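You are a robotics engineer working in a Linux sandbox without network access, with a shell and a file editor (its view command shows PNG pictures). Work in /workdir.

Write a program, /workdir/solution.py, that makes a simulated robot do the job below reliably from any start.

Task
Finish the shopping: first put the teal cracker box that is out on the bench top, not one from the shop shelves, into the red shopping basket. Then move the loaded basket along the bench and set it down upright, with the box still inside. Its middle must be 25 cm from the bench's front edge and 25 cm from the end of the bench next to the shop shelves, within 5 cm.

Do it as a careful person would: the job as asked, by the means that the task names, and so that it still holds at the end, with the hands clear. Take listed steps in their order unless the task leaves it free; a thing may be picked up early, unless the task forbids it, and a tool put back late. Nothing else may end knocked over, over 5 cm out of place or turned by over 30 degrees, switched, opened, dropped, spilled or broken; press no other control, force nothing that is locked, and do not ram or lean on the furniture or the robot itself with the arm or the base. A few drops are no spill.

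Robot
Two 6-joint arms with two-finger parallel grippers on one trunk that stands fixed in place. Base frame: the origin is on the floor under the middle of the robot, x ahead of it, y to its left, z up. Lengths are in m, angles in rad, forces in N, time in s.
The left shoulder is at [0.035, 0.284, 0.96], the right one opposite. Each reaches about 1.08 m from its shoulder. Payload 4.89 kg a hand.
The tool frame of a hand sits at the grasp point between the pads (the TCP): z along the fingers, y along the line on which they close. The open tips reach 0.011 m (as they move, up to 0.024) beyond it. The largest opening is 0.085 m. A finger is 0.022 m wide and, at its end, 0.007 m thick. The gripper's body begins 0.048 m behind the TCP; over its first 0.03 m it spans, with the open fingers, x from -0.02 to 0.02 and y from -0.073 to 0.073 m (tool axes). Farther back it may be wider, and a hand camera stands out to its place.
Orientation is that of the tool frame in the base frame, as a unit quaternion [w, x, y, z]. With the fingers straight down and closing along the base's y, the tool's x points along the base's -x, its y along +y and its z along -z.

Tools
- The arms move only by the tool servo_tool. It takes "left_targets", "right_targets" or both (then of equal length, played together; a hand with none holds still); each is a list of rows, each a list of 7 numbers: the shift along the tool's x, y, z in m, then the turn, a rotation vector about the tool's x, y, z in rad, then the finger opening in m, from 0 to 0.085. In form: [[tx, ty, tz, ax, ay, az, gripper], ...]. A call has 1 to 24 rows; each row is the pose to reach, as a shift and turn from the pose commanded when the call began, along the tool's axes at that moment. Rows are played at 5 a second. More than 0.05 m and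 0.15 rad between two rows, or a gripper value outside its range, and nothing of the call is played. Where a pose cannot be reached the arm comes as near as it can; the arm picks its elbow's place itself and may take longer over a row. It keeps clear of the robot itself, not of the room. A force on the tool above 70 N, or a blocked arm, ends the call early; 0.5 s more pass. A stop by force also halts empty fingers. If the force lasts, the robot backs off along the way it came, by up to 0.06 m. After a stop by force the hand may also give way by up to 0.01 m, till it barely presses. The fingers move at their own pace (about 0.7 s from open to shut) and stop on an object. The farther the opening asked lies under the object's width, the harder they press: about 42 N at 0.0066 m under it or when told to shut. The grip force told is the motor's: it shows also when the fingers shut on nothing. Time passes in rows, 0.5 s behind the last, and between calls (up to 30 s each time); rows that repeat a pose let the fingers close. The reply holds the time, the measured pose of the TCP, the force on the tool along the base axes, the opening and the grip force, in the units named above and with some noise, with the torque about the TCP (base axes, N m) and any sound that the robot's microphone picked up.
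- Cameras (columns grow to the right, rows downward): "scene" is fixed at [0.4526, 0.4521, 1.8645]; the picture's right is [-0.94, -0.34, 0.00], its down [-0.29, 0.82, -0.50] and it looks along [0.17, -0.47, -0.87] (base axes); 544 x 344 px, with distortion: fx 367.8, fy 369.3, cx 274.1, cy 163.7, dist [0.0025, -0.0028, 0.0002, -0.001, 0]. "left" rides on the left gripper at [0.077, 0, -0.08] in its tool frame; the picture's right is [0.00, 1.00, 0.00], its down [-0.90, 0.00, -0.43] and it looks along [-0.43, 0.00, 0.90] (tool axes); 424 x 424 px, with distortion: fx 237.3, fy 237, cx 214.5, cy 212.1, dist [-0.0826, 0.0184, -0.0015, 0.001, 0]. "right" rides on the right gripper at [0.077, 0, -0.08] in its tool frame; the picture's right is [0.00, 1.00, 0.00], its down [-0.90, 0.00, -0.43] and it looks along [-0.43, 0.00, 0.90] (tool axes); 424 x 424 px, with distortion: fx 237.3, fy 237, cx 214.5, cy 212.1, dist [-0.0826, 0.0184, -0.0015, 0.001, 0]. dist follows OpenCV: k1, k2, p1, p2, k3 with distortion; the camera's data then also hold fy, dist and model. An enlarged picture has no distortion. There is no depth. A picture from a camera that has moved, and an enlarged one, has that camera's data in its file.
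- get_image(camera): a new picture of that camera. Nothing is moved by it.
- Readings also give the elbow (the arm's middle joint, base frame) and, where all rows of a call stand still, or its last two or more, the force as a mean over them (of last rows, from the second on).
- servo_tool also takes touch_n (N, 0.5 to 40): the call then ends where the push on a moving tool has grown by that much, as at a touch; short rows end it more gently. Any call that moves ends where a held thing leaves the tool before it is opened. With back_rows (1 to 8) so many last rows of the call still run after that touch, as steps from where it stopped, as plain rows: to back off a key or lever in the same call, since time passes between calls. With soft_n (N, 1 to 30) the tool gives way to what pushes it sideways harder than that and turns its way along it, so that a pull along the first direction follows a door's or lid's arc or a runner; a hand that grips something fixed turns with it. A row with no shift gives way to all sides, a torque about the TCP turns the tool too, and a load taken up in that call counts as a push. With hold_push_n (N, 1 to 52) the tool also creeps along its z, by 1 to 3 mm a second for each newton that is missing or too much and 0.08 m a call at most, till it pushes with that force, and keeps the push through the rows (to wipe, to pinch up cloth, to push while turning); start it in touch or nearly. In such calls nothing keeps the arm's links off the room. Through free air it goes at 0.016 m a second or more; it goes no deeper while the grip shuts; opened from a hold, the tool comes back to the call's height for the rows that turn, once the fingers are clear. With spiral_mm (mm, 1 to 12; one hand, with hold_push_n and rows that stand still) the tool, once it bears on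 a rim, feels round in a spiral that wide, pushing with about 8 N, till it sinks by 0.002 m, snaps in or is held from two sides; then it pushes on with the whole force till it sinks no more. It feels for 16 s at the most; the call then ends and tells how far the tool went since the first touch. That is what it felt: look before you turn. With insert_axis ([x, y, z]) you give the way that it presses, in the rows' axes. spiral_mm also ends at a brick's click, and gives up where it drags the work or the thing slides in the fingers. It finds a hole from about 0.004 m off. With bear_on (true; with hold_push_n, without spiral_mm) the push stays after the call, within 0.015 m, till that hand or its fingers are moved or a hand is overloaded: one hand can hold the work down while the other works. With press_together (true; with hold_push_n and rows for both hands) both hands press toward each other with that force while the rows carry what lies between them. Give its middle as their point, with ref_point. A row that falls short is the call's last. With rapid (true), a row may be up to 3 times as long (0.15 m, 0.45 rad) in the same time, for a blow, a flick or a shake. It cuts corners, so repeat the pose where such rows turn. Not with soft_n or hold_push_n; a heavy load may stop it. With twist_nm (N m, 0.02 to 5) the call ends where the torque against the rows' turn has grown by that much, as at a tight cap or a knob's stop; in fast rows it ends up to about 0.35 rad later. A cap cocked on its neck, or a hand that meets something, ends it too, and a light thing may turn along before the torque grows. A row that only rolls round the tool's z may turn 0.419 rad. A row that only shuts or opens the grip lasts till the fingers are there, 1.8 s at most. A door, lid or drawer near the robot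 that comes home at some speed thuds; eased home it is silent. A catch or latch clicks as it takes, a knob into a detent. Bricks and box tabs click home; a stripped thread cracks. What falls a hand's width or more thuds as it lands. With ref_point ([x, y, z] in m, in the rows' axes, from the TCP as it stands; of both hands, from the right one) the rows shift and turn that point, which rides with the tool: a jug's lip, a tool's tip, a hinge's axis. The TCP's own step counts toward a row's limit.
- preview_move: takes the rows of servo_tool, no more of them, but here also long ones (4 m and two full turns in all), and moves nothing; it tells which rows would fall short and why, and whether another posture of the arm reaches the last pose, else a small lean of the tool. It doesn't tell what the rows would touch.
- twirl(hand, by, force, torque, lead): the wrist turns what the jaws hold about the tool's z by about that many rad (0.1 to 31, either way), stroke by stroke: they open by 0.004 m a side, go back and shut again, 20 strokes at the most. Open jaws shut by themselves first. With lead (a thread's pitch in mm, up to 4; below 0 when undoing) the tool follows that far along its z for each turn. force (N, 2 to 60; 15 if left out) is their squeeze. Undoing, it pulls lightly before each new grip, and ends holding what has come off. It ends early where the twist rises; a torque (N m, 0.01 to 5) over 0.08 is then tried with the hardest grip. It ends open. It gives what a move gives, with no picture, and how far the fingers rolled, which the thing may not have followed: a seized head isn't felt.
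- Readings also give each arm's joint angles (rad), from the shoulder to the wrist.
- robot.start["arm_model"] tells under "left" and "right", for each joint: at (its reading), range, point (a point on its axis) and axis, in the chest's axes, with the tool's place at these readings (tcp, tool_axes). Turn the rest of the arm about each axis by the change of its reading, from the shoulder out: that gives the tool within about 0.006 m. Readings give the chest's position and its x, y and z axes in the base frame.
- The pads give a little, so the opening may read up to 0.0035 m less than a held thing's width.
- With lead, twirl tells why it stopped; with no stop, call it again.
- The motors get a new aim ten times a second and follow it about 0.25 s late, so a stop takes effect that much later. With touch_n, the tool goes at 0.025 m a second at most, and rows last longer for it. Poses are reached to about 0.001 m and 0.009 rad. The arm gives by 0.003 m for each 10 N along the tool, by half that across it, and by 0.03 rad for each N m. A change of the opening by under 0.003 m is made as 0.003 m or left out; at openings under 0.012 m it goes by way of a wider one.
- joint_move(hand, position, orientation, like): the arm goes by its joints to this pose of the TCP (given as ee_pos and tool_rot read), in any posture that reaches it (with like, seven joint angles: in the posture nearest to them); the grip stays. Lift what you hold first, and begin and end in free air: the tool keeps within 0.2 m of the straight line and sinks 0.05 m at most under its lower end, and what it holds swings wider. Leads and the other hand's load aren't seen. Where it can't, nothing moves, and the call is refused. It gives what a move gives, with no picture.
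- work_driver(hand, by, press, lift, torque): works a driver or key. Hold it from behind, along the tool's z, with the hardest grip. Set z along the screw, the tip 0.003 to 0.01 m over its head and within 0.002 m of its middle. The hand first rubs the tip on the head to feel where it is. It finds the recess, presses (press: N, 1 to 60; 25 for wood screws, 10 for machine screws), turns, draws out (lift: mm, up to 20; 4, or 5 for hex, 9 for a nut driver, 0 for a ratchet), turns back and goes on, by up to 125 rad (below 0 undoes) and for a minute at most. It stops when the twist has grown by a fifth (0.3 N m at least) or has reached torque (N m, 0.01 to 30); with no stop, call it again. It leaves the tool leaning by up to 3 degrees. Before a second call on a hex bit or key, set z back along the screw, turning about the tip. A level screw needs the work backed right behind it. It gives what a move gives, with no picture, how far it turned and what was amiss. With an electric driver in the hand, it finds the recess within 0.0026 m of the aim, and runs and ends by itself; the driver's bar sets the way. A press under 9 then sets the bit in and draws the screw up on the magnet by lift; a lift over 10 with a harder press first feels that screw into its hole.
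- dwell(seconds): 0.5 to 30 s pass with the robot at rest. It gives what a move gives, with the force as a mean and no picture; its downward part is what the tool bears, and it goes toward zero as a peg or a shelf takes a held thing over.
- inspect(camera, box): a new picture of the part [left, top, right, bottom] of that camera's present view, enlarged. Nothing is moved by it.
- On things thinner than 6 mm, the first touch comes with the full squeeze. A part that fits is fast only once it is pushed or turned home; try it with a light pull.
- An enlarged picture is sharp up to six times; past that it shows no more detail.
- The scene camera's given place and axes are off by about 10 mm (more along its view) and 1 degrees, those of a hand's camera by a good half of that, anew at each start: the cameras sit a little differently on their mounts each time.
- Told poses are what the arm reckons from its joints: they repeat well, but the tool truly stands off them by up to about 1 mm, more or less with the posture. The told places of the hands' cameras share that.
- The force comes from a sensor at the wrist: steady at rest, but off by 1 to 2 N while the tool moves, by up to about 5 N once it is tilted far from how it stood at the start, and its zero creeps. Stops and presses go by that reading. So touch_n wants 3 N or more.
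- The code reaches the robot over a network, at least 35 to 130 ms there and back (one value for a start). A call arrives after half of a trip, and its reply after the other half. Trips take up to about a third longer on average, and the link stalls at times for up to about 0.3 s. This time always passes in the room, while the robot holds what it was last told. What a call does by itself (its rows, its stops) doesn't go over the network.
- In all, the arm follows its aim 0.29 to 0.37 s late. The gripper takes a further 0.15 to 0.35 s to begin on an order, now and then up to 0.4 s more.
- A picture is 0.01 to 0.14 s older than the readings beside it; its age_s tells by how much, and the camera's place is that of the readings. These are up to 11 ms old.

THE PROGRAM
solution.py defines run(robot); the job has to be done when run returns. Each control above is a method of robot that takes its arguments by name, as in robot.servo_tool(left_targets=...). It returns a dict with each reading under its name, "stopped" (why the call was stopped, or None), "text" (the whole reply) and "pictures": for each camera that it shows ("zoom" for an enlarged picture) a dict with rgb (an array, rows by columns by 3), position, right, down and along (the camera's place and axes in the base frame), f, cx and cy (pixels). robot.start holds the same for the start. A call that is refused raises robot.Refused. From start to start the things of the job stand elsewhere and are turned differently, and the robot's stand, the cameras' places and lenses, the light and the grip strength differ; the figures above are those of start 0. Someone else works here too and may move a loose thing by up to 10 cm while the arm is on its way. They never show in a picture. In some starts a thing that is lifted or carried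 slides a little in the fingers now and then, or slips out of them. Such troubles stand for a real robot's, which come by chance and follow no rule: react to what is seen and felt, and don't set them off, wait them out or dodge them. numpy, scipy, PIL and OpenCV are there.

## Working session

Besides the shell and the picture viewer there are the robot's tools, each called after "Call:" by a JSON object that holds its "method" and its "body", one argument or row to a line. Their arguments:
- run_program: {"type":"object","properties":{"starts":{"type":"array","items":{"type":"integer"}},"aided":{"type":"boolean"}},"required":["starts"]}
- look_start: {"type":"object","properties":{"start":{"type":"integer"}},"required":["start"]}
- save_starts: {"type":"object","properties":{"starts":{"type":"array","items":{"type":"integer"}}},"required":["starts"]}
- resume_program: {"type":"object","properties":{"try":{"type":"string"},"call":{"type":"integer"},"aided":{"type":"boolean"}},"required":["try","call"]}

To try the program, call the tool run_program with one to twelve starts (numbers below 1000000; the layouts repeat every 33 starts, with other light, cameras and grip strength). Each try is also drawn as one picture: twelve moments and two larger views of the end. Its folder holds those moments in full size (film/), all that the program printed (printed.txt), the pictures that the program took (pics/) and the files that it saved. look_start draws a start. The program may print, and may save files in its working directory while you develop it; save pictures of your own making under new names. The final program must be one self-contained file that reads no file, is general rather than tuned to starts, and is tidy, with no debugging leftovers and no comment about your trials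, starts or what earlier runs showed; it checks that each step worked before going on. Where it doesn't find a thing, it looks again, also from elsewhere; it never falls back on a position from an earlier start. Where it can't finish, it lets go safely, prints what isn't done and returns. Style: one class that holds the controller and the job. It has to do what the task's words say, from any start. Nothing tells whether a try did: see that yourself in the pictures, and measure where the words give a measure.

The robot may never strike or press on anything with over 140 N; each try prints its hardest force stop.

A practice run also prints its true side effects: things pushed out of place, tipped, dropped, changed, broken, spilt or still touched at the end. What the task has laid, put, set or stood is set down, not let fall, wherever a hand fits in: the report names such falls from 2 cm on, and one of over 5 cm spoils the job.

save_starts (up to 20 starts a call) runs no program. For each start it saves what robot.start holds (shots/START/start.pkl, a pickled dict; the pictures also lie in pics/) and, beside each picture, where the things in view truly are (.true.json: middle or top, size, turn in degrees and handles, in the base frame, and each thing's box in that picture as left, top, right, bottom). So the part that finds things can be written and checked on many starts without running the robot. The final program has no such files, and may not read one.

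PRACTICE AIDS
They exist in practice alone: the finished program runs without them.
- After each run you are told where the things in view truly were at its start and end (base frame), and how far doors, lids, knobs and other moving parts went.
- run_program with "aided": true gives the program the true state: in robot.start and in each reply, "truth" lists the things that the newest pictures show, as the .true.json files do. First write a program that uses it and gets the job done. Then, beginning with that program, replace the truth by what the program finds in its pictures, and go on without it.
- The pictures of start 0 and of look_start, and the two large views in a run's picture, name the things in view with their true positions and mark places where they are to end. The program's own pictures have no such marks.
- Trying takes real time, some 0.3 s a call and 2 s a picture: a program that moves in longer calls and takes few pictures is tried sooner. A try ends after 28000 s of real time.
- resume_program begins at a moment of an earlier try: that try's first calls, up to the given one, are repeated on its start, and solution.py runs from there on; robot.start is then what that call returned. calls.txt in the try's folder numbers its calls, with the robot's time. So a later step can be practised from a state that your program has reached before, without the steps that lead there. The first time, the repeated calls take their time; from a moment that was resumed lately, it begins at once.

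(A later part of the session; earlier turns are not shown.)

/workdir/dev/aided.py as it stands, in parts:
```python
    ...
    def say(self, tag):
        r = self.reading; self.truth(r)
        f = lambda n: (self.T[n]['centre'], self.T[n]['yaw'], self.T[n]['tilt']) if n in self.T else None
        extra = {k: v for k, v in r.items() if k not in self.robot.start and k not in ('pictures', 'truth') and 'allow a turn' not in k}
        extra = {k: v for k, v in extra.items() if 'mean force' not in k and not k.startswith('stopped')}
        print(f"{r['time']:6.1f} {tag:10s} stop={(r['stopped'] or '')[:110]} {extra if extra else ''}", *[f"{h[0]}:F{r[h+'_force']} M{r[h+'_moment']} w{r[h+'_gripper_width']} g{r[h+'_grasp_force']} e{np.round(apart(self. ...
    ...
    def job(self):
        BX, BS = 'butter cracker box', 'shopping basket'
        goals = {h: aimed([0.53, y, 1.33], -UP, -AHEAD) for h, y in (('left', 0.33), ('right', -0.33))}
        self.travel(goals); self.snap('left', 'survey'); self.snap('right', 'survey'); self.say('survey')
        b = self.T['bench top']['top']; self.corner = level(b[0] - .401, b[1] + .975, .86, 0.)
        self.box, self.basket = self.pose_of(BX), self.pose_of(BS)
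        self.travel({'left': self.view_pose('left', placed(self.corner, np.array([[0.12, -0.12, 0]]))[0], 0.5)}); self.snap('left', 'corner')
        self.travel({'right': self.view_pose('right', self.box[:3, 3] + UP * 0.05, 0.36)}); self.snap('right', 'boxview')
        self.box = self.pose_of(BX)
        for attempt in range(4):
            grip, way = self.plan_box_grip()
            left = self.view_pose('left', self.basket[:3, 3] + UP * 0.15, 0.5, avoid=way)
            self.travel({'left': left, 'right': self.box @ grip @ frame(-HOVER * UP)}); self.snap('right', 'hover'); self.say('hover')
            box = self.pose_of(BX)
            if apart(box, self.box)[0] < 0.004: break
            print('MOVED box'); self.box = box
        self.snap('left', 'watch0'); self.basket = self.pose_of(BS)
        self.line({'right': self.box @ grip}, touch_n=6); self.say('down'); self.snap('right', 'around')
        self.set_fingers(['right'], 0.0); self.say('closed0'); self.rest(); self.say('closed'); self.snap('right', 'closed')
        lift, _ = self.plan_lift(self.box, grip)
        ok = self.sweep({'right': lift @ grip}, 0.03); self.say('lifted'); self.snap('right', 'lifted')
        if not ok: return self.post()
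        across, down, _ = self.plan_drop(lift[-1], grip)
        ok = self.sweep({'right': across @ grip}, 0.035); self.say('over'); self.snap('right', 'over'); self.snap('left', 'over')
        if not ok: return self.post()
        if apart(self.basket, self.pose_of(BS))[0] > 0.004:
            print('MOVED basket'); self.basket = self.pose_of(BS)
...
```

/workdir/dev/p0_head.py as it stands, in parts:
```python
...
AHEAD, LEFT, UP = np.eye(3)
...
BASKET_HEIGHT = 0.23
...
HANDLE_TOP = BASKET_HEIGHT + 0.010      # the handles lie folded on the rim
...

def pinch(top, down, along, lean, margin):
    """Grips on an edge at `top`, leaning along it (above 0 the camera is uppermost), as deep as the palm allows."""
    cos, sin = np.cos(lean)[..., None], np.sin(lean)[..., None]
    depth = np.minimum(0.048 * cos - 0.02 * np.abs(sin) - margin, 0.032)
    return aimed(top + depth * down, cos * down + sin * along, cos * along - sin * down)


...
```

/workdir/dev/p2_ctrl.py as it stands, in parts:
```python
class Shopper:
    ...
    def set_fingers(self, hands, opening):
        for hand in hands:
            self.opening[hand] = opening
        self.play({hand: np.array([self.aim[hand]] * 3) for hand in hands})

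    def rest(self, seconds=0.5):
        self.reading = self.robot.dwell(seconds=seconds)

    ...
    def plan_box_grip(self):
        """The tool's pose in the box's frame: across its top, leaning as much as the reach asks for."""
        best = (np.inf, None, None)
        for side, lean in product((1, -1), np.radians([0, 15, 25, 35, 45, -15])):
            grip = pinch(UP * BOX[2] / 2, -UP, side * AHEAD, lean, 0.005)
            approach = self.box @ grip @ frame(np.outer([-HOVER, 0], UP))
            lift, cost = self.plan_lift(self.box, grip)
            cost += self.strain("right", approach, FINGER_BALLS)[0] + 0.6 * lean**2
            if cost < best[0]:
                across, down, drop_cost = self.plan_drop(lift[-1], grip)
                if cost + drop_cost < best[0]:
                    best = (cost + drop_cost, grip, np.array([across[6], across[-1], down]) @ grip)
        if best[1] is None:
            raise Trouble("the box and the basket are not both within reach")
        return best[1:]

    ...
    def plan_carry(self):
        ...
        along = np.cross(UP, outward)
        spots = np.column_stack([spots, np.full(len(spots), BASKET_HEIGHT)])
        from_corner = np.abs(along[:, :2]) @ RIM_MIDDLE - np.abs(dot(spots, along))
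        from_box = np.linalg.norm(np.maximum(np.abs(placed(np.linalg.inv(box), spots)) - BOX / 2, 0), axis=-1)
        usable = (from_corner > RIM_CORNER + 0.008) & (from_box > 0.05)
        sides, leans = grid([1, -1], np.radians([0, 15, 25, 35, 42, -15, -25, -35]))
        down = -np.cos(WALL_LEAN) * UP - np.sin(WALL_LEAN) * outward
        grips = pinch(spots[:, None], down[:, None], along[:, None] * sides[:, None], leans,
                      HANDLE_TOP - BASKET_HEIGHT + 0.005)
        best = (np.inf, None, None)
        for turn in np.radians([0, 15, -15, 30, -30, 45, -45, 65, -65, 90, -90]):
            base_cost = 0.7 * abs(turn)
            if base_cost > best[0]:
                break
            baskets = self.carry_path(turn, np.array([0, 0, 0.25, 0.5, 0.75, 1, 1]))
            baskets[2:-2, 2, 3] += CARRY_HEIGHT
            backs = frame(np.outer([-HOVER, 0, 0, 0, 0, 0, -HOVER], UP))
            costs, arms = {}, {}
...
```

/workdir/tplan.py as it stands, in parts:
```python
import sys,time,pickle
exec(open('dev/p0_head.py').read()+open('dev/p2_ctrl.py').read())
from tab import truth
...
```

```bash
cd /workdir; for s in 5 6 9 10 13 14 15 16 18 19 20; do echo == $s; grep -E "closed|lifted|over |low|after" runs/009_start$s/say.txt | grep -v rim | sed -e 's/stop=stopped in row/ROW/; s/(right hand): the held thing left the tool; the commanded pose is now the measured one/LEFT/; s/ bas .*//; s/M\[[^]]*\]//; s/stop=//' | cut -c1-200 | head -5; done
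```

```text
== 5
  16.0 hover        r:F[2.4, -0.9, -0.3]  w0.0851 g0.0 e[0.001 0.005] rel [-0.066  0.     0.154] box ([0.596, -0.414, 0.966], 2.0, 0)
  22.3 closed0      r:F[2.2, -0.4, 8.7]  w0.0511 g30.2 e[0.004 0.003] rel [-0.067 -0.     0.068] box ([0.597, -0.414, 0.966], 2.0, 0)
  23.3 closed       r:F[2.4, -0.1, 8.2]  w0.0511 g29.8 e[0.004 0.003] rel [-0.067  0.     0.068] box ([0.597, -0.414, 0.966], 2.0, 0)
  26.8 lifted       r:F[1.9, -0.3, -5.4]  w0.0479 g27.6 e[0.    0.003] rel [-0.071  0.     0.085] box ([0.606, -0.414, 1.222], 2.0, 6)
  31.4 over         r:F[-0.2, -1.5, -5.8]  w0.0479 g28.2 e[0.001 0.002] rel [-0.074  0.001  0.088] box ([0.817, -0.041, 1.218], 47.0, 7)
== 6
  11.3 hover        r:F[-0.6, 0.9, 0.9]  w0.0853 g0.1 e[0.001 0.003] rel [-0.032 -0.001  0.158] box ([0.567, -0.287, 0.966], 91.0, 0)
  18.5 closed0      r:F[-2.2, -2.2, 5.4]  w0.0601 g18.8 e[0.002 0.007] rel [-0.032 -0.001  0.071] box ([0.567, -0.287, 0.966], 91.0, 0)
  19.5 closed       r:F[-1.9, -2.2, 5.5]  w0.0601 g18.6 e[0.002 0.007] rel [-0.032 -0.001  0.071] box ([0.567, -0.287, 0.966], 91.0, 0)
  21.2 lifted     ROW 4 LEFT  r:F[-0.6, 0.6, -3.8]  w0.0507 g17.4 e[0. 0.] rel [-0.037 -0.     0.08 ] box ([0.567, -0.286, 1.002], 91.0, 0)
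  23.3 after        r:F[-0.7, 0.6, -3.6]  w0.0504 g22.0 e[0.    0.001] rel [-0.037 -0.     0.08 ] box ([0.567, -0.286, 1.002], 91.0, 0)
== 9
  14.7 hover        r:F[0.3, -1.5, 0.3]  w0.0853 g0.0 e[0.    0.005] rel [-0.048 -0.     0.158] box ([0.648, -0.283, 0.966], 10.0, 0)
  22.1 closed0      r:F[-2.1, -2.3, 8.6]  w0.048 g34.3 e[0.004 0.003] rel [-0.048 -0.001  0.072] box ([0.649, -0.283, 0.966], 10.0, 0)
  23.3 closed       r:F[-1.8, -2.2, 8.4]  w0.0475 g34.1 e[0.004 0.003] rel [-0.048 -0.001  0.072] box ([0.649, -0.283, 0.966], 10.0, 0)
  26.9 lifted       r:F[0.6, -1.9, -5.4]  w0.0473 g32.2 e[0.001 0.004] rel [-0.048 -0.     0.073] box ([0.65, -0.283, 1.237], 10.0, 0)
  31.3 over         r:F[1.6, -1.6, -4.5]  w0.044 g35.2 e[0.    0.004] rel [-0.053 -0.001  0.074] box ([0.639, 0.127, 1.233], 70.0, 2)
== 10
  11.6 hover        r:F[-2.0, 1.3, 0.2]  w0.0853 g0.1 e[0.001 0.003] rel [-0.048  0.     0.157] box ([0.585, -0.338, 0.966], 99.0, 0)
  18.8 closed0      r:F[-1.0, 0.6, 8.7]  w0.0544 g34.7 e[0.003 0.007] rel [-0.048 -0.     0.071] box ([0.585, -0.338, 0.966], 99.0, 0)
  19.9 closed       r:F[-0.9, 0.6, 8.8]  w0.0544 g34.9 e[0.003 0.007] rel [-0.048 -0.     0.071] box ([0.585, -0.338, 0.966], 99.0, 0)
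  22.7 lifted     ROW 10 LEFT {'heard': 'thud'} r:F[-2.4, 1.3, -0.8]  w0.008 g2.6 e[0. 0.] rel [-0.195  0.148  0.3  ] box ([0.729, -0.304, 0.887], 102.0, 90)
  24.9 after        r:F[-2.4, 1.5, -0.3]  w0.0 g33.4 e[0.    0.003] rel [-0.196  0.149  0.299] box ([0.729, -0.304, 0.887], 102.0, 90)
== 13
  11.0 hover        r:F[0.5, -0.2, 1.9]  w0.0851 g0.0 e[0.001 0.003] rel [-0.032 -0.     0.158] box ([0.647, -0.444, 0.966], -21.0, 0)
  18.0 closed0      r:F[3.1, -2.1, 8.3]  w0.0583 g27.6 e[0.003 0.006] rel [-0.032 -0.     0.072] box ([0.647, -0.444, 0.966], -21.0, 0)
  19.1 closed       r:F[3.1, -1.8, 8.6]  w0.0583 g26.4 e[0.003 0.006] rel [-0.032 -0.     0.072] box ([0.647, -0.444, 0.966], -21.0, 0)
  23.1 lifted       r:F[0.8, -0.2, -3.2]  w0.058 g26.1 e[0.001 0.001] rel [-0.032 -0.001  0.072] box ([0.526, -0.444, 1.238], -21.0, 0)
  31.0 over         r:F[0.0, -1.3, -3.2]  w0.0503 g28.7 e[0.001 0.005] rel [-0.037  0.     0.079] box ([0.585, 0.148, 1.231], -111.0, 1)
== 14
  14.5 hover        r:F[-0.7, 1.0, 0.5]  w0.0851 g0.1 e[0.001 0.004] rel [-0.047  0.001  0.159] box ([0.525, -0.38, 0.966], 44.0, 0)
  22.0 closed0      r:F[-0.1, -1.2, 8.8]  w0.0475 g35.3 e[0.004 0.006] rel [-0.049 -0.     0.072] box ([0.525, -0.38, 0.966], 44.0, 0)
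  23.2 closed       r:F[-0.6, -0.9, 8.9]  w0.0475 g34.1 e[0.004 0.006] rel [-0.049 -0.     0.072] box ([0.525, -0.38, 0.966], 44.0, 0)
  27.0 lifted       r:F[0.0, 1.2, -4.0]  w0.0473 g33.2 e[0.    0.002] rel [-0.048 -0.001  0.072] box ([0.526, -0.378, 1.237], 44.0, 0)
  32.4 over         r:F[0.5, -0.4, -4.1]  w0.0469 g32.3 e[0.001 0.001] rel [-0.048 -0.001  0.072] box ([0.628, 0.123, 1.237], 59.0, 0)
== 15
  17.8 hover        r:F[-1.2, -2.2, -1.0]  w0.0851 g0.0 e[0.    0.003] rel [-0.048  0.     0.158] box ([0.692, -0.234, 0.966], -54.0, 0)
  24.7 closed0      r:F[-2.7, -0.9, 4.9]  w0.0563 g22.6 e[0.003 0.003] rel [-0.049 -0.     0.071] box ([0.692, -0.234, 0.966], -54.0, 0)
  25.8 closed       r:F[-2.6, -1.0, 5.0]  w0.0561 g22.3 e[0.003 0.003] rel [-0.048  0.     0.071] box ([0.692, -0.235, 0.966], -54.0, 0)
  29.3 lifted       r:F[-1.3, -2.5, -5.8]  w0.0499 g24.4 e[0.    0.004] rel [-0.05  -0.     0.077] box ([0.694, -0.236, 1.233], -54.0, 1)
  33.0 over         r:F[-1.3, -1.1, -5.1]  w0.0499 g24.1 e[0.001 0.005] rel [-0.05  -0.     0.077] box ([0.618, 0.063, 1.232], -9.0, 1)
== 16
  14.1 hover        r:F[0.4, 1.2, -1.0]  w0.0853 g0.1 e[0.001 0.006] rel [ 0.019 -0.     0.162] box ([0.656, -0.529, 0.966], 162.0, 0)
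  20.9 closed0      r:F[-0.3, 0.7, 2.3]  w0.0569 g20.5 e[0.002 0.002] rel [ 0.02  -0.     0.073] box ([0.656, -0.529, 0.966], 162.0, 0)
  21.9 closed       r:F[-0.2, 0.9, 2.2]  w0.0569 g19.8 e[0.002 0.002] rel [ 0.02  -0.     0.073] box ([0.656, -0.529, 0.966], 162.0, 0)
  25.4 lifted       r:F[0.5, 0.9, -5.8]  w0.0569 g19.9 e[0.    0.004] rel [ 0.019 -0.     0.073] box ([0.656, -0.53, 1.239], 162.0, 0)
  29.7 over         r:F[-0.1, 0.9, -5.4]  w0.0569 g19.2 e[0.    0.005] rel [ 0.019 -0.     0.074] box ([0.656, -0.122, 1.239], 177.0, 0)
== 18
  11.9 hover        r:F[1.5, 0.7, 0.1]  w0.0852 g0.0 e[0.    0.004] rel [-0.048 -0.     0.158] box ([0.642, -0.421, 0.966], 81.0, 0)
  18.4 closed0      r:F[0.4, -2.2, 7.1]  w0.0568 g17.9 e[0.003 0.009] rel [-0.049 -0.001  0.071] box ([0.642, -0.421, 0.966], 81.0, 0)
  19.5 closed       r:F[0.5, -2.1, 7.5]  w0.0568 g18.1 e[0.003 0.009] rel [-0.049 -0.001  0.071] box ([0.642, -0.421, 0.966], 81.0, 0)
  23.2 lifted       r:F[1.2, 1.0, -4.7]  w0.0508 g18.9 e[0.001 0.001] rel [-0.051  0.     0.076] box ([0.643, -0.419, 1.233], 81.0, 1)
  28.5 over         r:F[1.6, 0.4, -4.2]  w0.0508 g17.4 e[0.    0.006] rel [-0.05  -0.001  0.076] box ([0.66, 0.078, 1.233], 66.0, 1)
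== 19
  14.0 hover        r:F[-0.1, 0.0, -0.4]  w0.0853 g0.0 e[0.    0.001] rel [-0.032 -0.     0.158] box ([0.663, -0.406, 0.966], -167.0, 0)
  21.5 closed0      r:F[0.2, -0.3, 5.5]  w0.0603 g18.1 e[0.003 0.003] rel [-0.033 -0.     0.071] box ([0.663, -0.406, 0.966], -167.0, 0)
  22.6 closed       r:F[-0.2, 0.3, 5.2]  w0.0603 g18.1 e[0.003 0.003] rel [-0.033 -0.     0.071] box ([0.663, -0.406, 0.966], -167.0, 0)
  24.4 lifted     ROW 5 LEFT  r:F[-0.3, -0.3, -4.3]  w0.0508 g23.3 e[0. 0.] rel [-0.037  0.     0.08 ] box ([0.663, -0.406, 1.011], -167.0, 0)
  26.6 after        r:F[-0.1, -0.2, -4.6]  w0.0504 g21.6 e[0. 0.] rel [-0.037  0.     0.08 ] box ([0.663, -0.406, 1.01], -167.0, 0)
== 20
  11.9 hover        r:F[1.3, -0.8, 0.9]  w0.0853 g0.2 e[0.001 0.002] rel [-0.031  0.001  0.158] box ([0.547, -0.453, 0.966], -89.0, 0)
  19.0 closed0      r:F[1.2, -2.7, 8.1]  w0.0575 g30.8 e[0.003 0.006] rel [-0.033 -0.     0.072] box ([0.547, -0.453, 0.966], -89.0, 0)
  20.1 closed       r:F[1.5, -2.6, 7.7]  w0.0575 g30.6 e[0.003 0.006] rel [-0.033 -0.     0.072] box ([0.547, -0.453, 0.966], -89.0, 0)
  22.5 lifted     ROW 8 LEFT  r:F[1.6, -1.5, -0.1]  w0.0055 g0.0 e[0. 0.] rel [-0.106  0.151  0.28 ] box ([0.697, -0.429, 0.898], -83.0, 90)
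  24.8 after        r:F[1.4, -1.1, 0.3]  w0.0 g28.0 e[0.    0.004] rel [-0.106  0.152  0.279] box ([0.697, -0.429, 0.898], -83.0, 90)
```

```bash
cd /workdir; for s in 1 2 3 4 7 8 11 12; do echo == $s; grep -E "closed|lifted|over |low|after" runs/008_start$s/say.txt | grep -v rim | sed -e 's/stop=stopped in row/ROW/; s/(right hand): the held thing left the tool; the commanded pose is now the measured one/LEFT/; s/ bas .*//; s/M\[[^]]*\]//; s/stop=//' | cut -c1-200 | head -4; done
```

```text
== 1
  10.3 hover        r:F[-1.0, 0.8, -0.1]  w0.0851 g0.0 e[0.    0.003] box ([0.512, -0.372, 0.966], 153.0, 0)
  16.6 closed       r:F[-1.1, -0.1, 4.9]  w0.0591 g22.1 e[0.002 0.006] box ([0.512, -0.372, 0.966], 153.0, 0)
  20.1 lifted       r:F[-0.1, 0.2, -4.9]  w0.0588 g23.0 e[0.001 0.003] box ([0.511, -0.371, 1.238], 153.0, 0)
  25.5 over         r:F[1.9, -1.6, -3.5]  w0.058 g22.9 e[0.001 0.004] box ([0.61, 0.067, 1.238], 63.0, 0)
== 2
  12.6 hover        r:F[0.5, -0.6, 0.0]  w0.0853 g0.1 e[0.001 0.005] box ([0.652, -0.268, 0.966], -97.0, 0)
  19.1 closed       r:F[-1.6, -0.6, 7.5]  w0.0544 g26.3 e[0.004 0.002] box ([0.652, -0.268, 0.966], -97.0, 0)
  22.6 lifted       r:F[-0.2, -0.5, -4.8]  w0.0537 g23.5 e[0.    0.004] box ([0.653, -0.266, 1.237], -97.0, 1)
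  26.5 over         r:F[-0.6, -0.5, -3.8]  w0.052 g26.3 e[0.001 0.003] box ([0.657, 0.072, 1.236], -112.0, 1)
== 3
  12.1 hover        r:F[-0.6, 1.4, -0.5]  w0.0853 g0.1 e[0.    0.003] box ([0.522, -0.237, 0.966], 79.0, 0)
  18.6 closed       r:F[-1.0, -0.2, 4.3]  w0.0576 g20.3 e[0.002 0.007] box ([0.522, -0.237, 0.966], 79.0, 0)
  22.2 lifted       r:F[-0.6, 1.5, -5.5]  w0.0511 g13.4 e[0.    0.004] box ([0.523, -0.235, 1.234], 79.0, 1)
  26.2 over         r:F[-0.9, 0.9, -4.9]  w0.0511 g13.8 e[0.    0.002] box ([0.643, 0.111, 1.234], 64.0, 1)
== 4
  13.3 hover        r:F[0.2, 2.3, -0.3]  w0.0851 g0.0 e[0.001 0.006] box ([0.633, -0.274, 0.966], 50.0, 0)
  20.1 closed       r:F[-0.2, 0.2, 7.0]  w0.0537 g31.0 e[0.003 0.01 ] box ([0.633, -0.273, 0.966], 50.0, 0)
  23.9 lifted       r:F[-0.5, 2.5, -4.4]  w0.0517 g30.6 e[0.    0.003] box ([0.634, -0.271, 1.237], 50.0, 1)
  27.4 over         r:F[0.0, 2.0, -4.4]  w0.0517 g30.1 e[0.    0.003] box ([0.718, 0.015, 1.237], 50.0, 1)
== 7
  14.6 hover        r:F[-0.2, -0.8, 0.7]  w0.0851 g0.1 e[0.    0.004] box ([0.592, -0.373, 0.966], 37.0, 0)
  21.0 closed       r:F[-0.8, -1.0, 6.7]  w0.0536 g27.4 e[0.003 0.006] box ([0.592, -0.373, 0.966], 37.0, 0)
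  24.6 lifted       r:F[0.0, 0.9, -4.4]  w0.0521 g20.1 e[0.    0.001] box ([0.594, -0.372, 1.237], 37.0, 1)
  29.4 over         r:F[0.4, 0.7, -3.3]  w0.0521 g19.8 e[0.001 0.007] box ([0.646, 0.087, 1.236], 67.0, 1)
== 8
  18.0 hover        r:F[1.8, -1.2, 0.7]  w0.0853 g0.1 e[0.    0.003] box ([0.85, -0.283, 0.966], 90.0, 0)
  24.7 closed       r:F[1.4, -2.8, 7.3]  w0.0543 g29.9 e[0.004 0.009] box ([0.85, -0.283, 0.966], 90.0, 0)
  29.0 lifted       r:F[1.7, -1.1, -3.1]  w0.0536 g28.0 e[0.    0.004] box ([0.68, -0.281, 1.237], 90.0, 0)
  33.3 over         r:F[0.6, -1.5, -3.2]  w0.052 g30.3 e[0.001 0.004] box ([0.693, 0.034, 1.236], 60.0, 1)
== 11
  14.6 hover        r:F[-0.3, 0.5, 0.1]  w0.0853 g0.1 e[0.    0.003] box ([0.639, -0.439, 0.966], -67.0, 0)
  21.0 closed       r:F[1.0, 0.6, 4.8]  w0.0595 g22.7 e[0.002 0.005] box ([0.639, -0.439, 0.966], -67.0, 0)
  24.5 lifted       r:F[-0.5, 0.2, -4.6]  w0.0583 g23.0 e[0.001 0.003] box ([0.639, -0.44, 1.238], -67.0, 0)
  28.5 over         r:F[-0.4, -0.2, -4.4]  w0.0524 g17.1 e[0.    0.004] box ([0.662, -0.086, 1.232], -22.0, 1)
== 12
  11.3 hover        r:F[-0.1, -0.2, -0.8]  w0.0852 g0.0 e[0.    0.005] box ([0.617, -0.461, 0.966], -120.0, 0)
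  17.8 closed       r:F[0.5, -0.7, 1.4]  w0.0583 g18.9 e[0.001 0.007] box ([0.617, -0.461, 0.966], -120.0, 0)
  21.5 lifted       r:F[0.6, -0.3, -5.5]  w0.0576 g19.7 e[0.001 0.007] box ([0.618, -0.461, 1.239], -120.0, 0)
  26.7 over         r:F[0.1, -0.6, -5.2]  w0.0571 g19.0 e[0.001 0.003] box ([0.572, 0.026, 1.239], -135.0, 1)
```

```bash
cd /workdir; python3 - <<'E'
s=open('dev/p0_head.py').read()
s=s.replace('''def pinch(top, down, along, lean, margin):
    """Grips on an edge at `top`, leaning along it (above 0 the camera is uppermost), as deep as the palm allows."""
    cos, sin = np.cos(lean)[..., None], np.sin(lean)[..., None]
    depth = np.minimum(0.048 * cos - 0.02 * np.abs(sin) - margin, 0.032)
''','''def pinch(top, down, along, lean, room):
    """Grips on an edge at `top`, leaning along it (above 0 the camera is uppermost).

    The edge comes no farther into the hand than `room` behind the grasp point.
    """
    cos, sin = np.cos(lean)[..., None], np.sin(lean)[..., None]
    depth = room * cos - 0.02 * np.abs(sin)
''')
open('dev/p0_head.py','w').write(s)
s=open('dev/p2_ctrl.py').read()
s=s.replace("side * AHEAD, lean, 0.005)","side * AHEAD, lean, 0.028)")
s=s.replace('''leans,
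                      HANDLE_TOP - BASKET_HEIGHT + 0.005)''','''leans, 0.031)''')
s=s.replace("+ 0.6 * lean**2","+ 1.2 * lean**2")
open('dev/p2_ctrl.py','w').write(s)
s=open('dev/aided.py').read()
s=s.replace("self.set_fingers(['right'], 0.0); self.say('closed0'); self.rest(); self.say('closed')","""
        for w in (0.049, 0.046, 0.043, 0.040, 0.037):
            self.set_fingers(['right'], w); self.say('closed%d' % (w * 1000))
            if self.reading['right_grasp_force'] >= 16: break
        pass""".lstrip())
s=s.replace("b = self.T['bench top']['top']","b = self.T.get('bench top', dict(top=[0.861, -0.325]))['top']")
open('dev/aided.py','w').write(s)
E
cat dev/p0_head.py dev/p2_ctrl.py dev/aided.py > solution.py; grep -n "0.031\|0.028" dev/p2_ctrl.py; python3 -c "import solution"
cat > showsay.sh <<'E'
#!/bin/bash
# usage: showsay.sh RUN pattern starts...
r=$1; p=$2; shift; shift
for s in "$@"; do echo == $s; grep -E "$p" runs/${r}_start$s/say.txt | grep -v " rim" | sed -e 's/stop=stopped in row/ROW/; s/(right hand): the held thing left the tool; the commanded pose is now the measured one/LEFT/; s/ bas .*//; s/M\[[^]]*\]//; s/stop=//; s/ e\[[^]]*\]//; s/  */ /g' | cut -c1-180 ; done
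E
chmod +x showsay.sh
```

```text
198:            grip = pinch(UP * BOX[2] / 2, -UP, side * AHEAD, lean, 0.028)
233:        grips = pinch(spots[:, None], down[:, None], along[:, None] * sides[:, None], leans, 0.031)
```

Call:
{"method": "run_program", "body": {
  "starts": [5,6,9,10,14,17,19,20,21,22,23,24],
  "aided": true
}}

```text
start 5: the program ran to its end; ended at 92 s after 45 calls; force stops 0; side effects: none; picture: runs/010_start5/film.png
truly, at the start (base frame, m): butter cracker box middle [0.596, -0.414, 0.966], turned 2.0 degrees; shopping basket middle [0.853, 0.04, 0.975], turned -96.0 degrees; bench top top [0.911, -0.275, 0.86], turned -90.0 degrees
truly, at the end (base frame, m): butter cracker box middle [0.764, 0.454, 0.97], turned 46.0 degrees; shopping basket middle [0.76, 0.45, 0.975], turned -96.0 degrees; bench top top [0.911, -0.275, 0.86], turned -90.0 degrees; shopping basket left handle middle [0.778, 0.611, 1.094], turned to 90.0 degrees (shut 90.0, open -12.0); shopping basket right handle middle [0.743, 0.289, 1.094], turned to 90.0 degrees (shut 90.0, open -12.0)
truly, parts that move: flap turns from 0 (shut) to 170 (open) degrees: -0 at the start, -0 to -0 on the way, -0 at the end; shopping basket left handle turns from 90 (shut) to -12 (open) degrees: 90 at the start, 90 to 90 on the way, 90 at the end; shopping basket right handle turns from 90 (shut) to -12 (open) degrees: 90 at the start, 90 to 90 on the way, 90 at the end; ink pad lid turns from 0 (shut) to 180 (open) degrees: -0 at the start, -0 to -0 on the way, -0 at the end; cash key slides from 0 (shut) to 3 (open) mm: -0 at the start, -0 to -0 on the way, -0 at the end; total key slides from 0 (shut) to 3 (open) mm: -0 at the start, -0 to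 -0 on the way, -0 at the end; cash drawer slides from 0 (shut) to 270 (open) mm: 0 at the start, 0 to 0 on the way, 0 at the end; no sale key slides from 0 (shut) to 3 (open) mm: -0 at the start, -0 to -0 on the way, -0 at the end
goal error [[ 0.25 -0.25  0.  ]]

start 6: the program ran to its end; ended at 28 s after 21 calls; force stops 0; side effects: none; picture: runs/010_start6/film.png
truly, at the start (base frame, m): butter cracker box middle [0.567, -0.287, 0.966], turned 91.0 degrees; shopping basket middle [0.627, -0.017, 0.975], turned 4.0 degrees; bench top top [0.861, -0.325, 0.86], turned -90.0 degrees; shopping basket left handle middle [0.466, -0.028, 1.094], turned to 90.0 degrees (shut 90.0, open -12.0)
truly, at the end (base frame, m): butter cracker box middle [0.568, -0.286, 0.966], turned 91.0 degrees; shopping basket middle [0.627, -0.017, 0.975], turned 4.0 degrees; bench top top [0.861, -0.325, 0.86], turned -90.0 degrees; shopping basket left handle middle [0.466, -0.028, 1.094], turned to 90.0 degrees (shut 90.0, open -12.0); shopping basket right handle middle [0.788, -0.004, 1.094], turned to 90.0 degrees (shut 90.0, open -12.0); flap middle [0.591, -0.605, 1.04], turned to -0.0 degrees (shut 0.0, open 170.0)
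truly, parts that move: shopping basket left handle turns from 90 (shut) to -12 (open) degrees: 90 at the start, 90 to 90 on the way, 90 at the end; flap turns from 0 (shut) to 170 (open) degrees: -0 at the start, -0 to -0 on the way, -0 at the end; shopping basket right handle turns from 90 (shut) to -12 (open) degrees: 90 at the start, 90 to 90 on the way, 90 at the end; ink pad lid turns from 0 (shut) to 180 (open) degrees: -0 at the start, -0 to -0 on the way, -0 at the end; cash drawer slides from 0 (shut) to 270 (open) mm: 0 at the start, 0 to 0 on the way, 0 at the end; void key slides from 0 (shut) to 3 (open) mm: -0 at the start, -0 to -0 on the way, -0 at the end; clear key slides from 0 (shut) to 3 (open) mm: -0 at the start, -0 to -0 on the way, -0 at the end; no sale key slides from 0 (shut) to 3 (open) mm: -0 at the start, -0 to -0 on the way, -0 at the end
SLIP stopped in row 14 (right hand): the held thing left the tool; the commanded pose is now the measured one

start 9: the program ran to its end; ended at 29 s after 20 calls; force stops 0; side effects: none; picture: runs/010_start9/film.png
truly, at the start (base frame, m): butter cracker box middle [0.648, -0.283, 0.966], turned 10.0 degrees; shopping basket middle [0.724, 0.203, 0.975], turned -105.0 degrees; bench top top [0.911, -0.275, 0.86], turned -90.0 degrees; shopping basket right handle middle [0.683, 0.046, 1.094], turned to 90.0 degrees (shut 90.0, open -12.0)
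truly, at the end (base frame, m): butter cracker box middle [0.646, -0.283, 0.966], turned 10.0 degrees; shopping basket middle [0.724, 0.203, 0.975], turned -105.0 degrees; bench top top [0.911, -0.275, 0.86], turned -90.0 degrees; shopping basket left handle middle [0.767, 0.359, 1.094], turned to 90.0 degrees (shut 90.0, open -12.0); flap middle [0.641, -0.555, 1.04], turned to -0.0 degrees (shut 0.0, open 170.0); shopping basket right handle middle [0.683, 0.046, 1.094], turned to 90.0 degrees (shut 90.0, open -12.0); cocoa cookie box middle [0.641, -0.555, 0.95], turned -90.0 degrees; coin middle [0.82, -0.36, 0.861], turned 60.0 degrees
truly, parts that move: shopping basket right handle turns from 90 (shut) to -12 (open) degrees: 90 at the start, 90 to 90 on the way, 90 at the end; shopping basket left handle turns from 90 (shut) to -12 (open) degrees: 90 at the start, 90 to 90 on the way, 90 at the end; flap turns from 0 (shut) to 170 (open) degrees: -0 at the start, -0 to -0 on the way, -0 at the end; ink pad lid turns from 0 (shut) to 180 (open) degrees: -0 at the start, -0 to -0 on the way, -0 at the end; cash drawer slides from 0 (shut) to 270 (open) mm: 0 at the start, 0 to 0 on the way, 0 at the end; clear key slides from 0 (shut) to 3 (open) mm: -0 at the start, -0 to -0 on the way, -0 at the end; no sale key slides from 0 (shut) to 3 (open) mm: -0 at the start, -0 to -0 on the way, -0 at the end; void key slides from 0 (shut) to 3 (open) mm: -0 at the start, -0 to -0 on the way, -0 at the end
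SLIP stopped in row 10 (right hand): the held thing left the tool; the commanded pose is now the measured one

start 10: the program ran to its end; ended at 25 s after 20 calls; force stops 0; side effects: none; picture: runs/010_start10/film.png
truly, at the start (base frame, m): butter cracker box middle [0.585, -0.338, 0.966], turned 99.0 degrees; shopping basket middle [0.667, 0.05, 0.975], turned 90.0 degrees; bench top top [0.911, -0.275, 0.86], turned -90.0 degrees; shopping basket left handle middle [0.667, -0.112, 1.094], turned to 90.0 degrees (shut 90.0, open -12.0); shopping basket right handle middle [0.665, 0.212, 1.094], turned to 90.0 degrees (shut 90.0, open -12.0)
truly, at the end (base frame, m): butter cracker box middle [0.584, -0.338, 0.966], turned 99.0 degrees; shopping basket middle [0.667, 0.05, 0.975], turned 90.0 degrees; bench top top [0.911, -0.275, 0.86], turned -90.0 degrees; shopping basket left handle middle [0.667, -0.112, 1.094], turned to 90.0 degrees (shut 90.0, open -12.0); flap middle [0.641, -0.555, 1.04], turned to -0.0 degrees (shut 0.0, open 170.0); shopping basket right handle middle [0.665, 0.212, 1.094], turned to 90.0 degrees (shut 90.0, open -12.0); cocoa cookie box middle [0.641, -0.555, 0.95], turned -90.0 degrees; coin middle [0.82, -0.36, 0.861], turned 60.0 degrees; ink pad lid middle [0.833, -0.475, 0.876], turned to -0.0 degrees (shut 0.0, open 180.0); coin middle [0.855, -0.385, 0.861], turned 110.0 degrees; ink pad middle [0.834, -0.475, 0.865], turned -90.0 degrees
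truly, parts that move: shopping basket left handle turns from 90 (shut) to -12 (open) degrees: 90 at the start, 90 to 90 on the way, 90 at the end; shopping basket right handle turns from 90 (shut) to -12 (open) degrees: 90 at the start, 90 to 90 on the way, 90 at the end; flap turns from 0 (shut) to 170 (open) degrees: -0 at the start, -0 to -0 on the way, -0 at the end; ink pad lid turns from 0 (shut) to 180 (open) degrees: -0 at the start, -0 to -0 on the way, -0 at the end; cash drawer slides from 0 (shut) to 270 (open) mm: 0 at the start, 0 to 0 on the way, 0 at the end; no sale key slides from 0 (shut) to 3 (open) mm: -0 at the start, -0 to -0 on the way, -0 at the end; total key slides from 0 (shut) to 3 (open) mm: -0 at the start, -0 to -0 on the way, -0 at the end; clear key slides from 0 (shut) to 3 (open) mm: -0 at the start, -0 to -0 on the way, -0 at the end
SLIP stopped in row 8 (right hand): the held thing left the tool; the commanded pose is now the measured one

start 14: the program ran to its end; ended at 98 s after 46 calls; force stops 0; side effects: none; picture: runs/010_start14/film.png
truly, at the start (base frame, m): butter cracker box middle [0.525, -0.38, 0.966], turned 44.0 degrees; shopping basket middle [0.731, 0.132, 0.975], turned 179.0 degrees; bench top top [0.861, -0.325, 0.86], turned -90.0 degrees; shopping basket right handle middle [0.569, 0.133, 1.094], turned to 90.0 degrees (shut 90.0, open -12.0)
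truly, at the end (base frame, m): butter cracker box middle [0.711, 0.402, 0.97], turned 59.0 degrees; shopping basket middle [0.711, 0.402, 0.975], turned 179.0 degrees; bench top top [0.861, -0.325, 0.86], turned -90.0 degrees; shopping basket right handle middle [0.549, 0.403, 1.094], turned to 90.0 degrees (shut 90.0, open -12.0); shopping basket left handle middle [0.872, 0.397, 1.094], turned to 90.0 degrees (shut 90.0, open -12.0)
truly, parts that move: shopping basket right handle turns from 90 (shut) to -12 (open) degrees: 90 at the start, 90 to 90 on the way, 90 at the end; flap turns from 0 (shut) to 170 (open) degrees: -0 at the start, -0 to -0 on the way, -0 at the end; ink pad lid turns from 0 (shut) to 180 (open) degrees: -0 at the start, -0 to -0 on the way, -0 at the end; shopping basket left handle turns from 90 (shut) to -12 (open) degrees: 90 at the start, 90 to 90 on the way, 90 at the end; cash drawer slides from 0 (shut) to 270 (open) mm: 0 at the start, 0 to 0 on the way, 0 at the end; no sale key slides from 0 (shut) to 3 (open) mm: -0 at the start, -0 to -0 on the way, -0 at the end; total key slides from 0 (shut) to 3 (open) mm: -0 at the start, -0 to -0 on the way, -0 at the end; clear key slides from 0 (shut) to 3 (open) mm: -0 at the start, -0 to -0 on the way, -0 at the end
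goal error [[ 0.251 -0.248  0.   ]]

start 17: the program ran to its end; ended at 92 s after 45 calls; force stops 0; side effects: none; picture: runs/010_start17/film.png
truly, at the start (base frame, m): butter cracker box middle [0.728, -0.278, 0.966], turned 49.0 degrees; shopping basket middle [0.63, 0.075, 0.975], turned 175.0 degrees; shopping basket right handle middle [0.469, 0.088, 1.094], turned to 90.0 degrees (shut 90.0, open -12.0)
truly, at the end (base frame, m): butter cracker box middle [0.71, 0.404, 0.97], turned 64.0 degrees; shopping basket middle [0.71, 0.403, 0.975], turned 175.0 degrees; bench top top [0.861, -0.325, 0.86], turned -90.0 degrees; shopping basket right handle middle [0.549, 0.417, 1.094], turned to 90.0 degrees (shut 90.0, open -12.0); shopping basket left handle middle [0.871, 0.387, 1.094], turned to 90.0 degrees (shut 90.0, open -12.0)
truly, parts that move: shopping basket right handle turns from 90 (shut) to -12 (open) degrees: 90 at the start, 90 to 90 on the way, 90 at the end; flap turns from 0 (shut) to 170 (open) degrees: -0 at the start, -0 to -0 on the way, -0 at the end; shopping basket left handle turns from 90 (shut) to -12 (open) degrees: 90 at the start, 90 to 90 on the way, 90 at the end; clear key slides from 0 (shut) to 3 (open) mm: -0 at the start, -0 to -0 on the way, -0 at the end; no sale key slides from 0 (shut) to 3 (open) mm: -0 at the start, -0 to -0 on the way, -0 at the end; void key slides from 0 (shut) to 3 (open) mm: -0 at the start, -0 to -0 on the way, -0 at the end; total key slides from 0 (shut) to 3 (open) mm: -0 at the start, -0 to -0 on the way, -0 at the end; ink pad lid turns from 0 (shut) to 180 (open) degrees: -0 at the start, -0 to -0 on the way, -0 at the end
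goal error [[ 0.25  -0.247  0.   ]]

start 19: the program ran to its end; ended at 86 s after 43 calls; force stops 0; side effects: none; picture: runs/010_start19/film.png
truly, at the start (base frame, m): butter cracker box middle [0.663, -0.406, 0.966], turned -167.0 degrees; shopping basket middle [0.775, -0.112, 0.975], turned -165.0 degrees; bench top top [0.911, -0.375, 0.86], turned -90.0 degrees; shopping basket right handle middle [0.619, -0.154, 1.094], turned to 90.0 degrees (shut 90.0, open -12.0)
truly, at the end (base frame, m): butter cracker box middle [0.759, 0.351, 0.97], turned -122.0 degrees; shopping basket middle [0.759, 0.35, 0.975], turned -150.0 degrees; bench top top [0.911, -0.375, 0.86], turned -90.0 degrees; shopping basket right handle middle [0.619, 0.269, 1.094], turned to 90.0 degrees (shut 90.0, open -12.0)
truly, parts that move: shopping basket right handle turns from 90 (shut) to -12 (open) degrees: 90 at the start, 90 to 90 on the way, 90 at the end; flap turns from 0 (shut) to 170 (open) degrees: -0 at the start, -0 to -0 on the way, -0 at the end; ink pad lid turns from 0 (shut) to 180 (open) degrees: -0 at the start, -0 to -0 on the way, -0 at the end; shopping basket left handle turns from 90 (shut) to -12 (open) degrees: 90 at the start, 90 to 90 on the way, 90 at the end; no sale key slides from 0 (shut) to 3 (open) mm: -0 at the start, -0 to -0 on the way, -0 at the end; cash drawer slides from 0 (shut) to 270 (open) mm: 0 at the start, 0 to 0 on the way, 0 at the end; clear key slides from 0 (shut) to 3 (open) mm: -0 at the start, -0 to -0 on the way, -0 at the end; total key slides from 0 (shut) to 3 (open) mm: -0 at the start, -0 to -0 on the way, -0 at the end
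goal error [[ 0.249 -0.25   0.   ]]

start 20: the program ran to its end; ended at 81 s after 43 calls; force stops 0; side effects: none; picture: runs/010_start20/film.png
truly, at the start (base frame, m): butter cracker box middle [0.547, -0.453, 0.966], turned -89.0 degrees; shopping basket middle [0.701, 0.084, 0.975], turned -163.0 degrees; bench top top [0.861, -0.325, 0.86], turned -90.0 degrees; shopping basket right handle middle [0.547, 0.035, 1.094], turned to 90.0 degrees (shut 90.0, open -12.0)
truly, at the end (base frame, m): butter cracker box middle [0.71, 0.4, 0.97], turned -119.0 degrees; shopping basket middle [0.711, 0.401, 0.975], turned -163.0 degrees; bench top top [0.861, -0.325, 0.86], turned -90.0 degrees; shopping basket right handle middle [0.556, 0.352, 1.094], turned to 90.0 degrees (shut 90.0, open -12.0); shopping basket left handle middle [0.865, 0.447, 1.094], turned to 90.0 degrees (shut 90.0, open -12.0)
truly, parts that move: shopping basket right handle turns from 90 (shut) to -12 (open) degrees: 90 at the start, 90 to 90 on the way, 90 at the end; flap turns from 0 (shut) to 170 (open) degrees: -0 at the start, -0 to -0 on the way, -0 at the end; shopping basket left handle turns from 90 (shut) to -12 (open) degrees: 90 at the start, 90 to 90 on the way, 90 at the end; ink pad lid turns from 0 (shut) to 180 (open) degrees: -0 at the start, -0 to -0 on the way, -0 at the end; cash drawer slides from 0 (shut) to 270 (open) mm: 0 at the start, 0 to 0 on the way, 0 at the end; cash key slides from 0 (shut) to 3 (open) mm: -0 at the start, -0 to -0 on the way, -0 at the end; total key slides from 0 (shut) to 3 (open) mm: -0 at the start, -0 to -0 on the way, -0 at the end; front case flap turns from 0 (shut) to 150 (open) degrees: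 -0 at the start, -0 to -0 on the way, -0 at the end
goal error [[ 0.251 -0.249  0.   ]]

start 21: the program ran to its end; ended at 86 s after 45 calls; force stops 0; side effects: none; picture: runs/010_start21/film.png
truly, at the start (base frame, m): butter cracker box middle [0.466, -0.576, 0.966], turned 97.0 degrees; shopping basket middle [0.579, -0.016, 0.975], turned -87.0 degrees; bench top top [0.811, -0.375, 0.86], turned -90.0 degrees; shopping basket left handle middle [0.57, 0.145, 1.094], turned to 90.0 degrees (shut 90.0, open -12.0); shopping basket right handle middle [0.59, -0.178, 1.094], turned to 90.0 degrees (shut 90.0, open -12.0)
truly, at the end (base frame, m): butter cracker box middle [0.66, 0.351, 0.97], turned 52.0 degrees; shopping basket middle [0.66, 0.351, 0.975], turned -86.0 degrees; bench top top [0.811, -0.375, 0.86], turned -90.0 degrees; shopping basket right handle middle [0.672, 0.189, 1.094], turned to 90.0 degrees (shut 90.0, open -12.0); shopping basket left handle middle [0.651, 0.512, 1.094], turned to 90.0 degrees (shut 90.0, open -12.0)
truly, parts that move: shopping basket left handle turns from 90 (shut) to -12 (open) degrees: 90 at the start, 90 to 90 on the way, 90 at the end; shopping basket right handle turns from 90 (shut) to -12 (open) degrees: 90 at the start, 90 to 90 on the way, 90 at the end; flap turns from 0 (shut) to 170 (open) degrees: -0 at the start, -0 to -0 on the way, -0 at the end; ink pad lid turns from 0 (shut) to 180 (open) degrees: -0 at the start, -0 to -0 on the way, -0 at the end; front case flap turns from 0 (shut) to 150 (open) degrees: -0 at the start, -0 to -0 on the way, -0 at the end; left case flap turns from 0 (shut) to 150 (open) degrees: -0 at the start, -0 to -0 on the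 way, -0 at the end; flap turns from 0 (shut) to 170 (open) degrees: -0 at the start, -0 to -0 on the way, -0 at the end; flap turns from 0 (shut) to 170 (open) degrees: -0 at the start, -0 to -0 on the way, -0 at the end
goal error [[ 0.25  -0.249  0.   ]]

start 22: the program ran to its end; ended at 85 s after 44 calls; force stops 0; side effects: none; picture: runs/010_start22/film.png
truly, at the start (base frame, m): butter cracker box middle [0.785, -0.254, 0.966], turned 96.0 degrees; shopping basket middle [0.742, 0.166, 0.975], turned 74.0 degrees; bench top top [0.911, -0.325, 0.86], turned -90.0 degrees; shopping basket left handle middle [0.697, 0.01, 1.094], turned to 90.0 degrees (shut 90.0, open -12.0); shopping basket right handle middle [0.784, 0.322, 1.094], turned to 90.0 degrees (shut 90.0, open -12.0)
truly, at the end (base frame, m): butter cracker box middle [0.762, 0.403, 0.97], turned 66.0 degrees; shopping basket middle [0.761, 0.4, 0.975], turned 74.0 degrees; bench top top [0.911, -0.325, 0.86], turned -90.0 degrees; shopping basket right handle middle [0.804, 0.556, 1.094], turned to 90.0 degrees (shut 90.0, open -12.0); shopping basket left handle middle [0.716, 0.244, 1.094], turned to 90.0 degrees (shut 90.0, open -12.0)
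truly, parts that move: shopping basket left handle turns from 90 (shut) to -12 (open) degrees: 90 at the start, 90 to 90 on the way, 90 at the end; shopping basket right handle turns from 90 (shut) to -12 (open) degrees: 90 at the start, 90 to 90 on the way, 90 at the end; flap turns from 0 (shut) to 170 (open) degrees: -0 at the start, -0 to -0 on the way, -0 at the end; void key slides from 0 (shut) to 3 (open) mm: -0 at the start, -0 to -0 on the way, -0 at the end; clear key slides from 0 (shut) to 3 (open) mm: -0 at the start, -0 to -0 on the way, -0 at the end; no sale key slides from 0 (shut) to 3 (open) mm: -0 at the start, -0 to -0 on the way, -0 at the end; total key slides from 0 (shut) to 3 (open) mm: -0 at the start, -0 to -0 on the way, -0 at the end; cash key slides from 0 (shut) to 3 (open) mm: -0 at the start, -0 to -0 on the way, -0 at the end
goal error [[ 0.251 -0.25   0.   ]]

start 23: the program ran to its end; ended at 78 s after 42 calls; force stops 0; side effects: none; picture: runs/010_start23/film.png
truly, at the start (base frame, m): butter cracker box middle [0.692, -0.202, 0.966], turned 3.0 degrees; shopping basket middle [0.725, 0.046, 0.975], turned -165.0 degrees; shopping basket right handle middle [0.569, 0.004, 1.095], turned to 90.0 degrees (shut 90.0, open -12.0)
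truly, at the end (base frame, m): butter cracker box middle [0.711, 0.45, 0.97], turned 18.0 degrees; shopping basket middle [0.711, 0.45, 0.975], turned -166.0 degrees; bench top top [0.861, -0.275, 0.86], turned -90.0 degrees; shopping basket right handle middle [0.554, 0.409, 1.094], turned to 90.0 degrees (shut 90.0, open -12.0); shopping basket left handle middle [0.868, 0.49, 1.094], turned to 90.0 degrees (shut 90.0, open -12.0)
truly, parts that move: shopping basket right handle turns from 90 (shut) to -12 (open) degrees: 90 at the start, 90 to 90 on the way, 90 at the end; flap turns from 0 (shut) to 170 (open) degrees: -0 at the start, -0 to -0 on the way, -0 at the end; shopping basket left handle turns from 90 (shut) to -12 (open) degrees: 90 at the start, 90 to 90 on the way, 90 at the end; clear key slides from 0 (shut) to 3 (open) mm: -0 at the start, -0 to -0 on the way, -0 at the end; void key slides from 0 (shut) to 3 (open) mm: -0 at the start, -0 to -0 on the way, -0 at the end; no sale key slides from 0 (shut) to 3 (open) mm: -0 at the start, -0 to -0 on the way, -0 at the end; total key slides from 0 (shut) to 3 (open) mm: -0 at the start, -0 to -0 on the way, -0 at the end; 0 key slides from 0 (shut) to 3 (open) mm: -0 at the start, -0 to -0 on the way, -0 at the end
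goal error [[ 0.251 -0.25   0.   ]]

start 24: the program ran to its end; ended at 77 s after 43 calls; force stops 0; side effects: none; picture: runs/010_start24/film.png
truly, at the start (base frame, m): butter cracker box middle [0.628, -0.307, 0.966], turned -131.0 degrees; shopping basket middle [0.694, -0.019, 0.975], turned 176.0 degrees; shopping basket right handle middle [0.533, -0.008, 1.094], turned to 90.0 degrees (shut 90.0, open -12.0)
truly, at the end (base frame, m): butter cracker box middle [0.762, 0.351, 0.97], turned -131.0 degrees; shopping basket middle [0.761, 0.35, 0.975], turned 176.0 degrees; bench top top [0.911, -0.375, 0.86], turned -90.0 degrees; shopping basket right handle middle [0.6, 0.362, 1.094], turned to 90.0 degrees (shut 90.0, open -12.0); shopping basket left handle middle [0.923, 0.337, 1.094], turned to 90.0 degrees (shut 90.0, open -12.0)
truly, parts that move: shopping basket right handle turns from 90 (shut) to -12 (open) degrees: 90 at the start, 90 to 90 on the way, 90 at the end; flap turns from 0 (shut) to 170 (open) degrees: -0 at the start, -0 to -0 on the way, -0 at the end; shopping basket left handle turns from 90 (shut) to -12 (open) degrees: 90 at the start, 90 to 90 on the way, 90 at the end; cash drawer slides from 0 (shut) to 270 (open) mm: 0 at the start, 0 to 0 on the way, 0 at the end; ink pad lid turns from 0 (shut) to 180 (open) degrees: -0 at the start, -0 to -0 on the way, -0 at the end; void key slides from 0 (shut) to 3 (open) mm: -0 at the start, -0 to -0 on the way, -0 at the end; clear key slides from 0 (shut) to 3 (open) mm: -0 at the start, -0 to -0 on the way, -0 at the end; front case flap turns from 0 (shut) to 150 (open) degrees: -0 at the start, -0 to -0 on the way, -0 at the end
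goal error [[ 0.251 -0.25   0.   ]]
```

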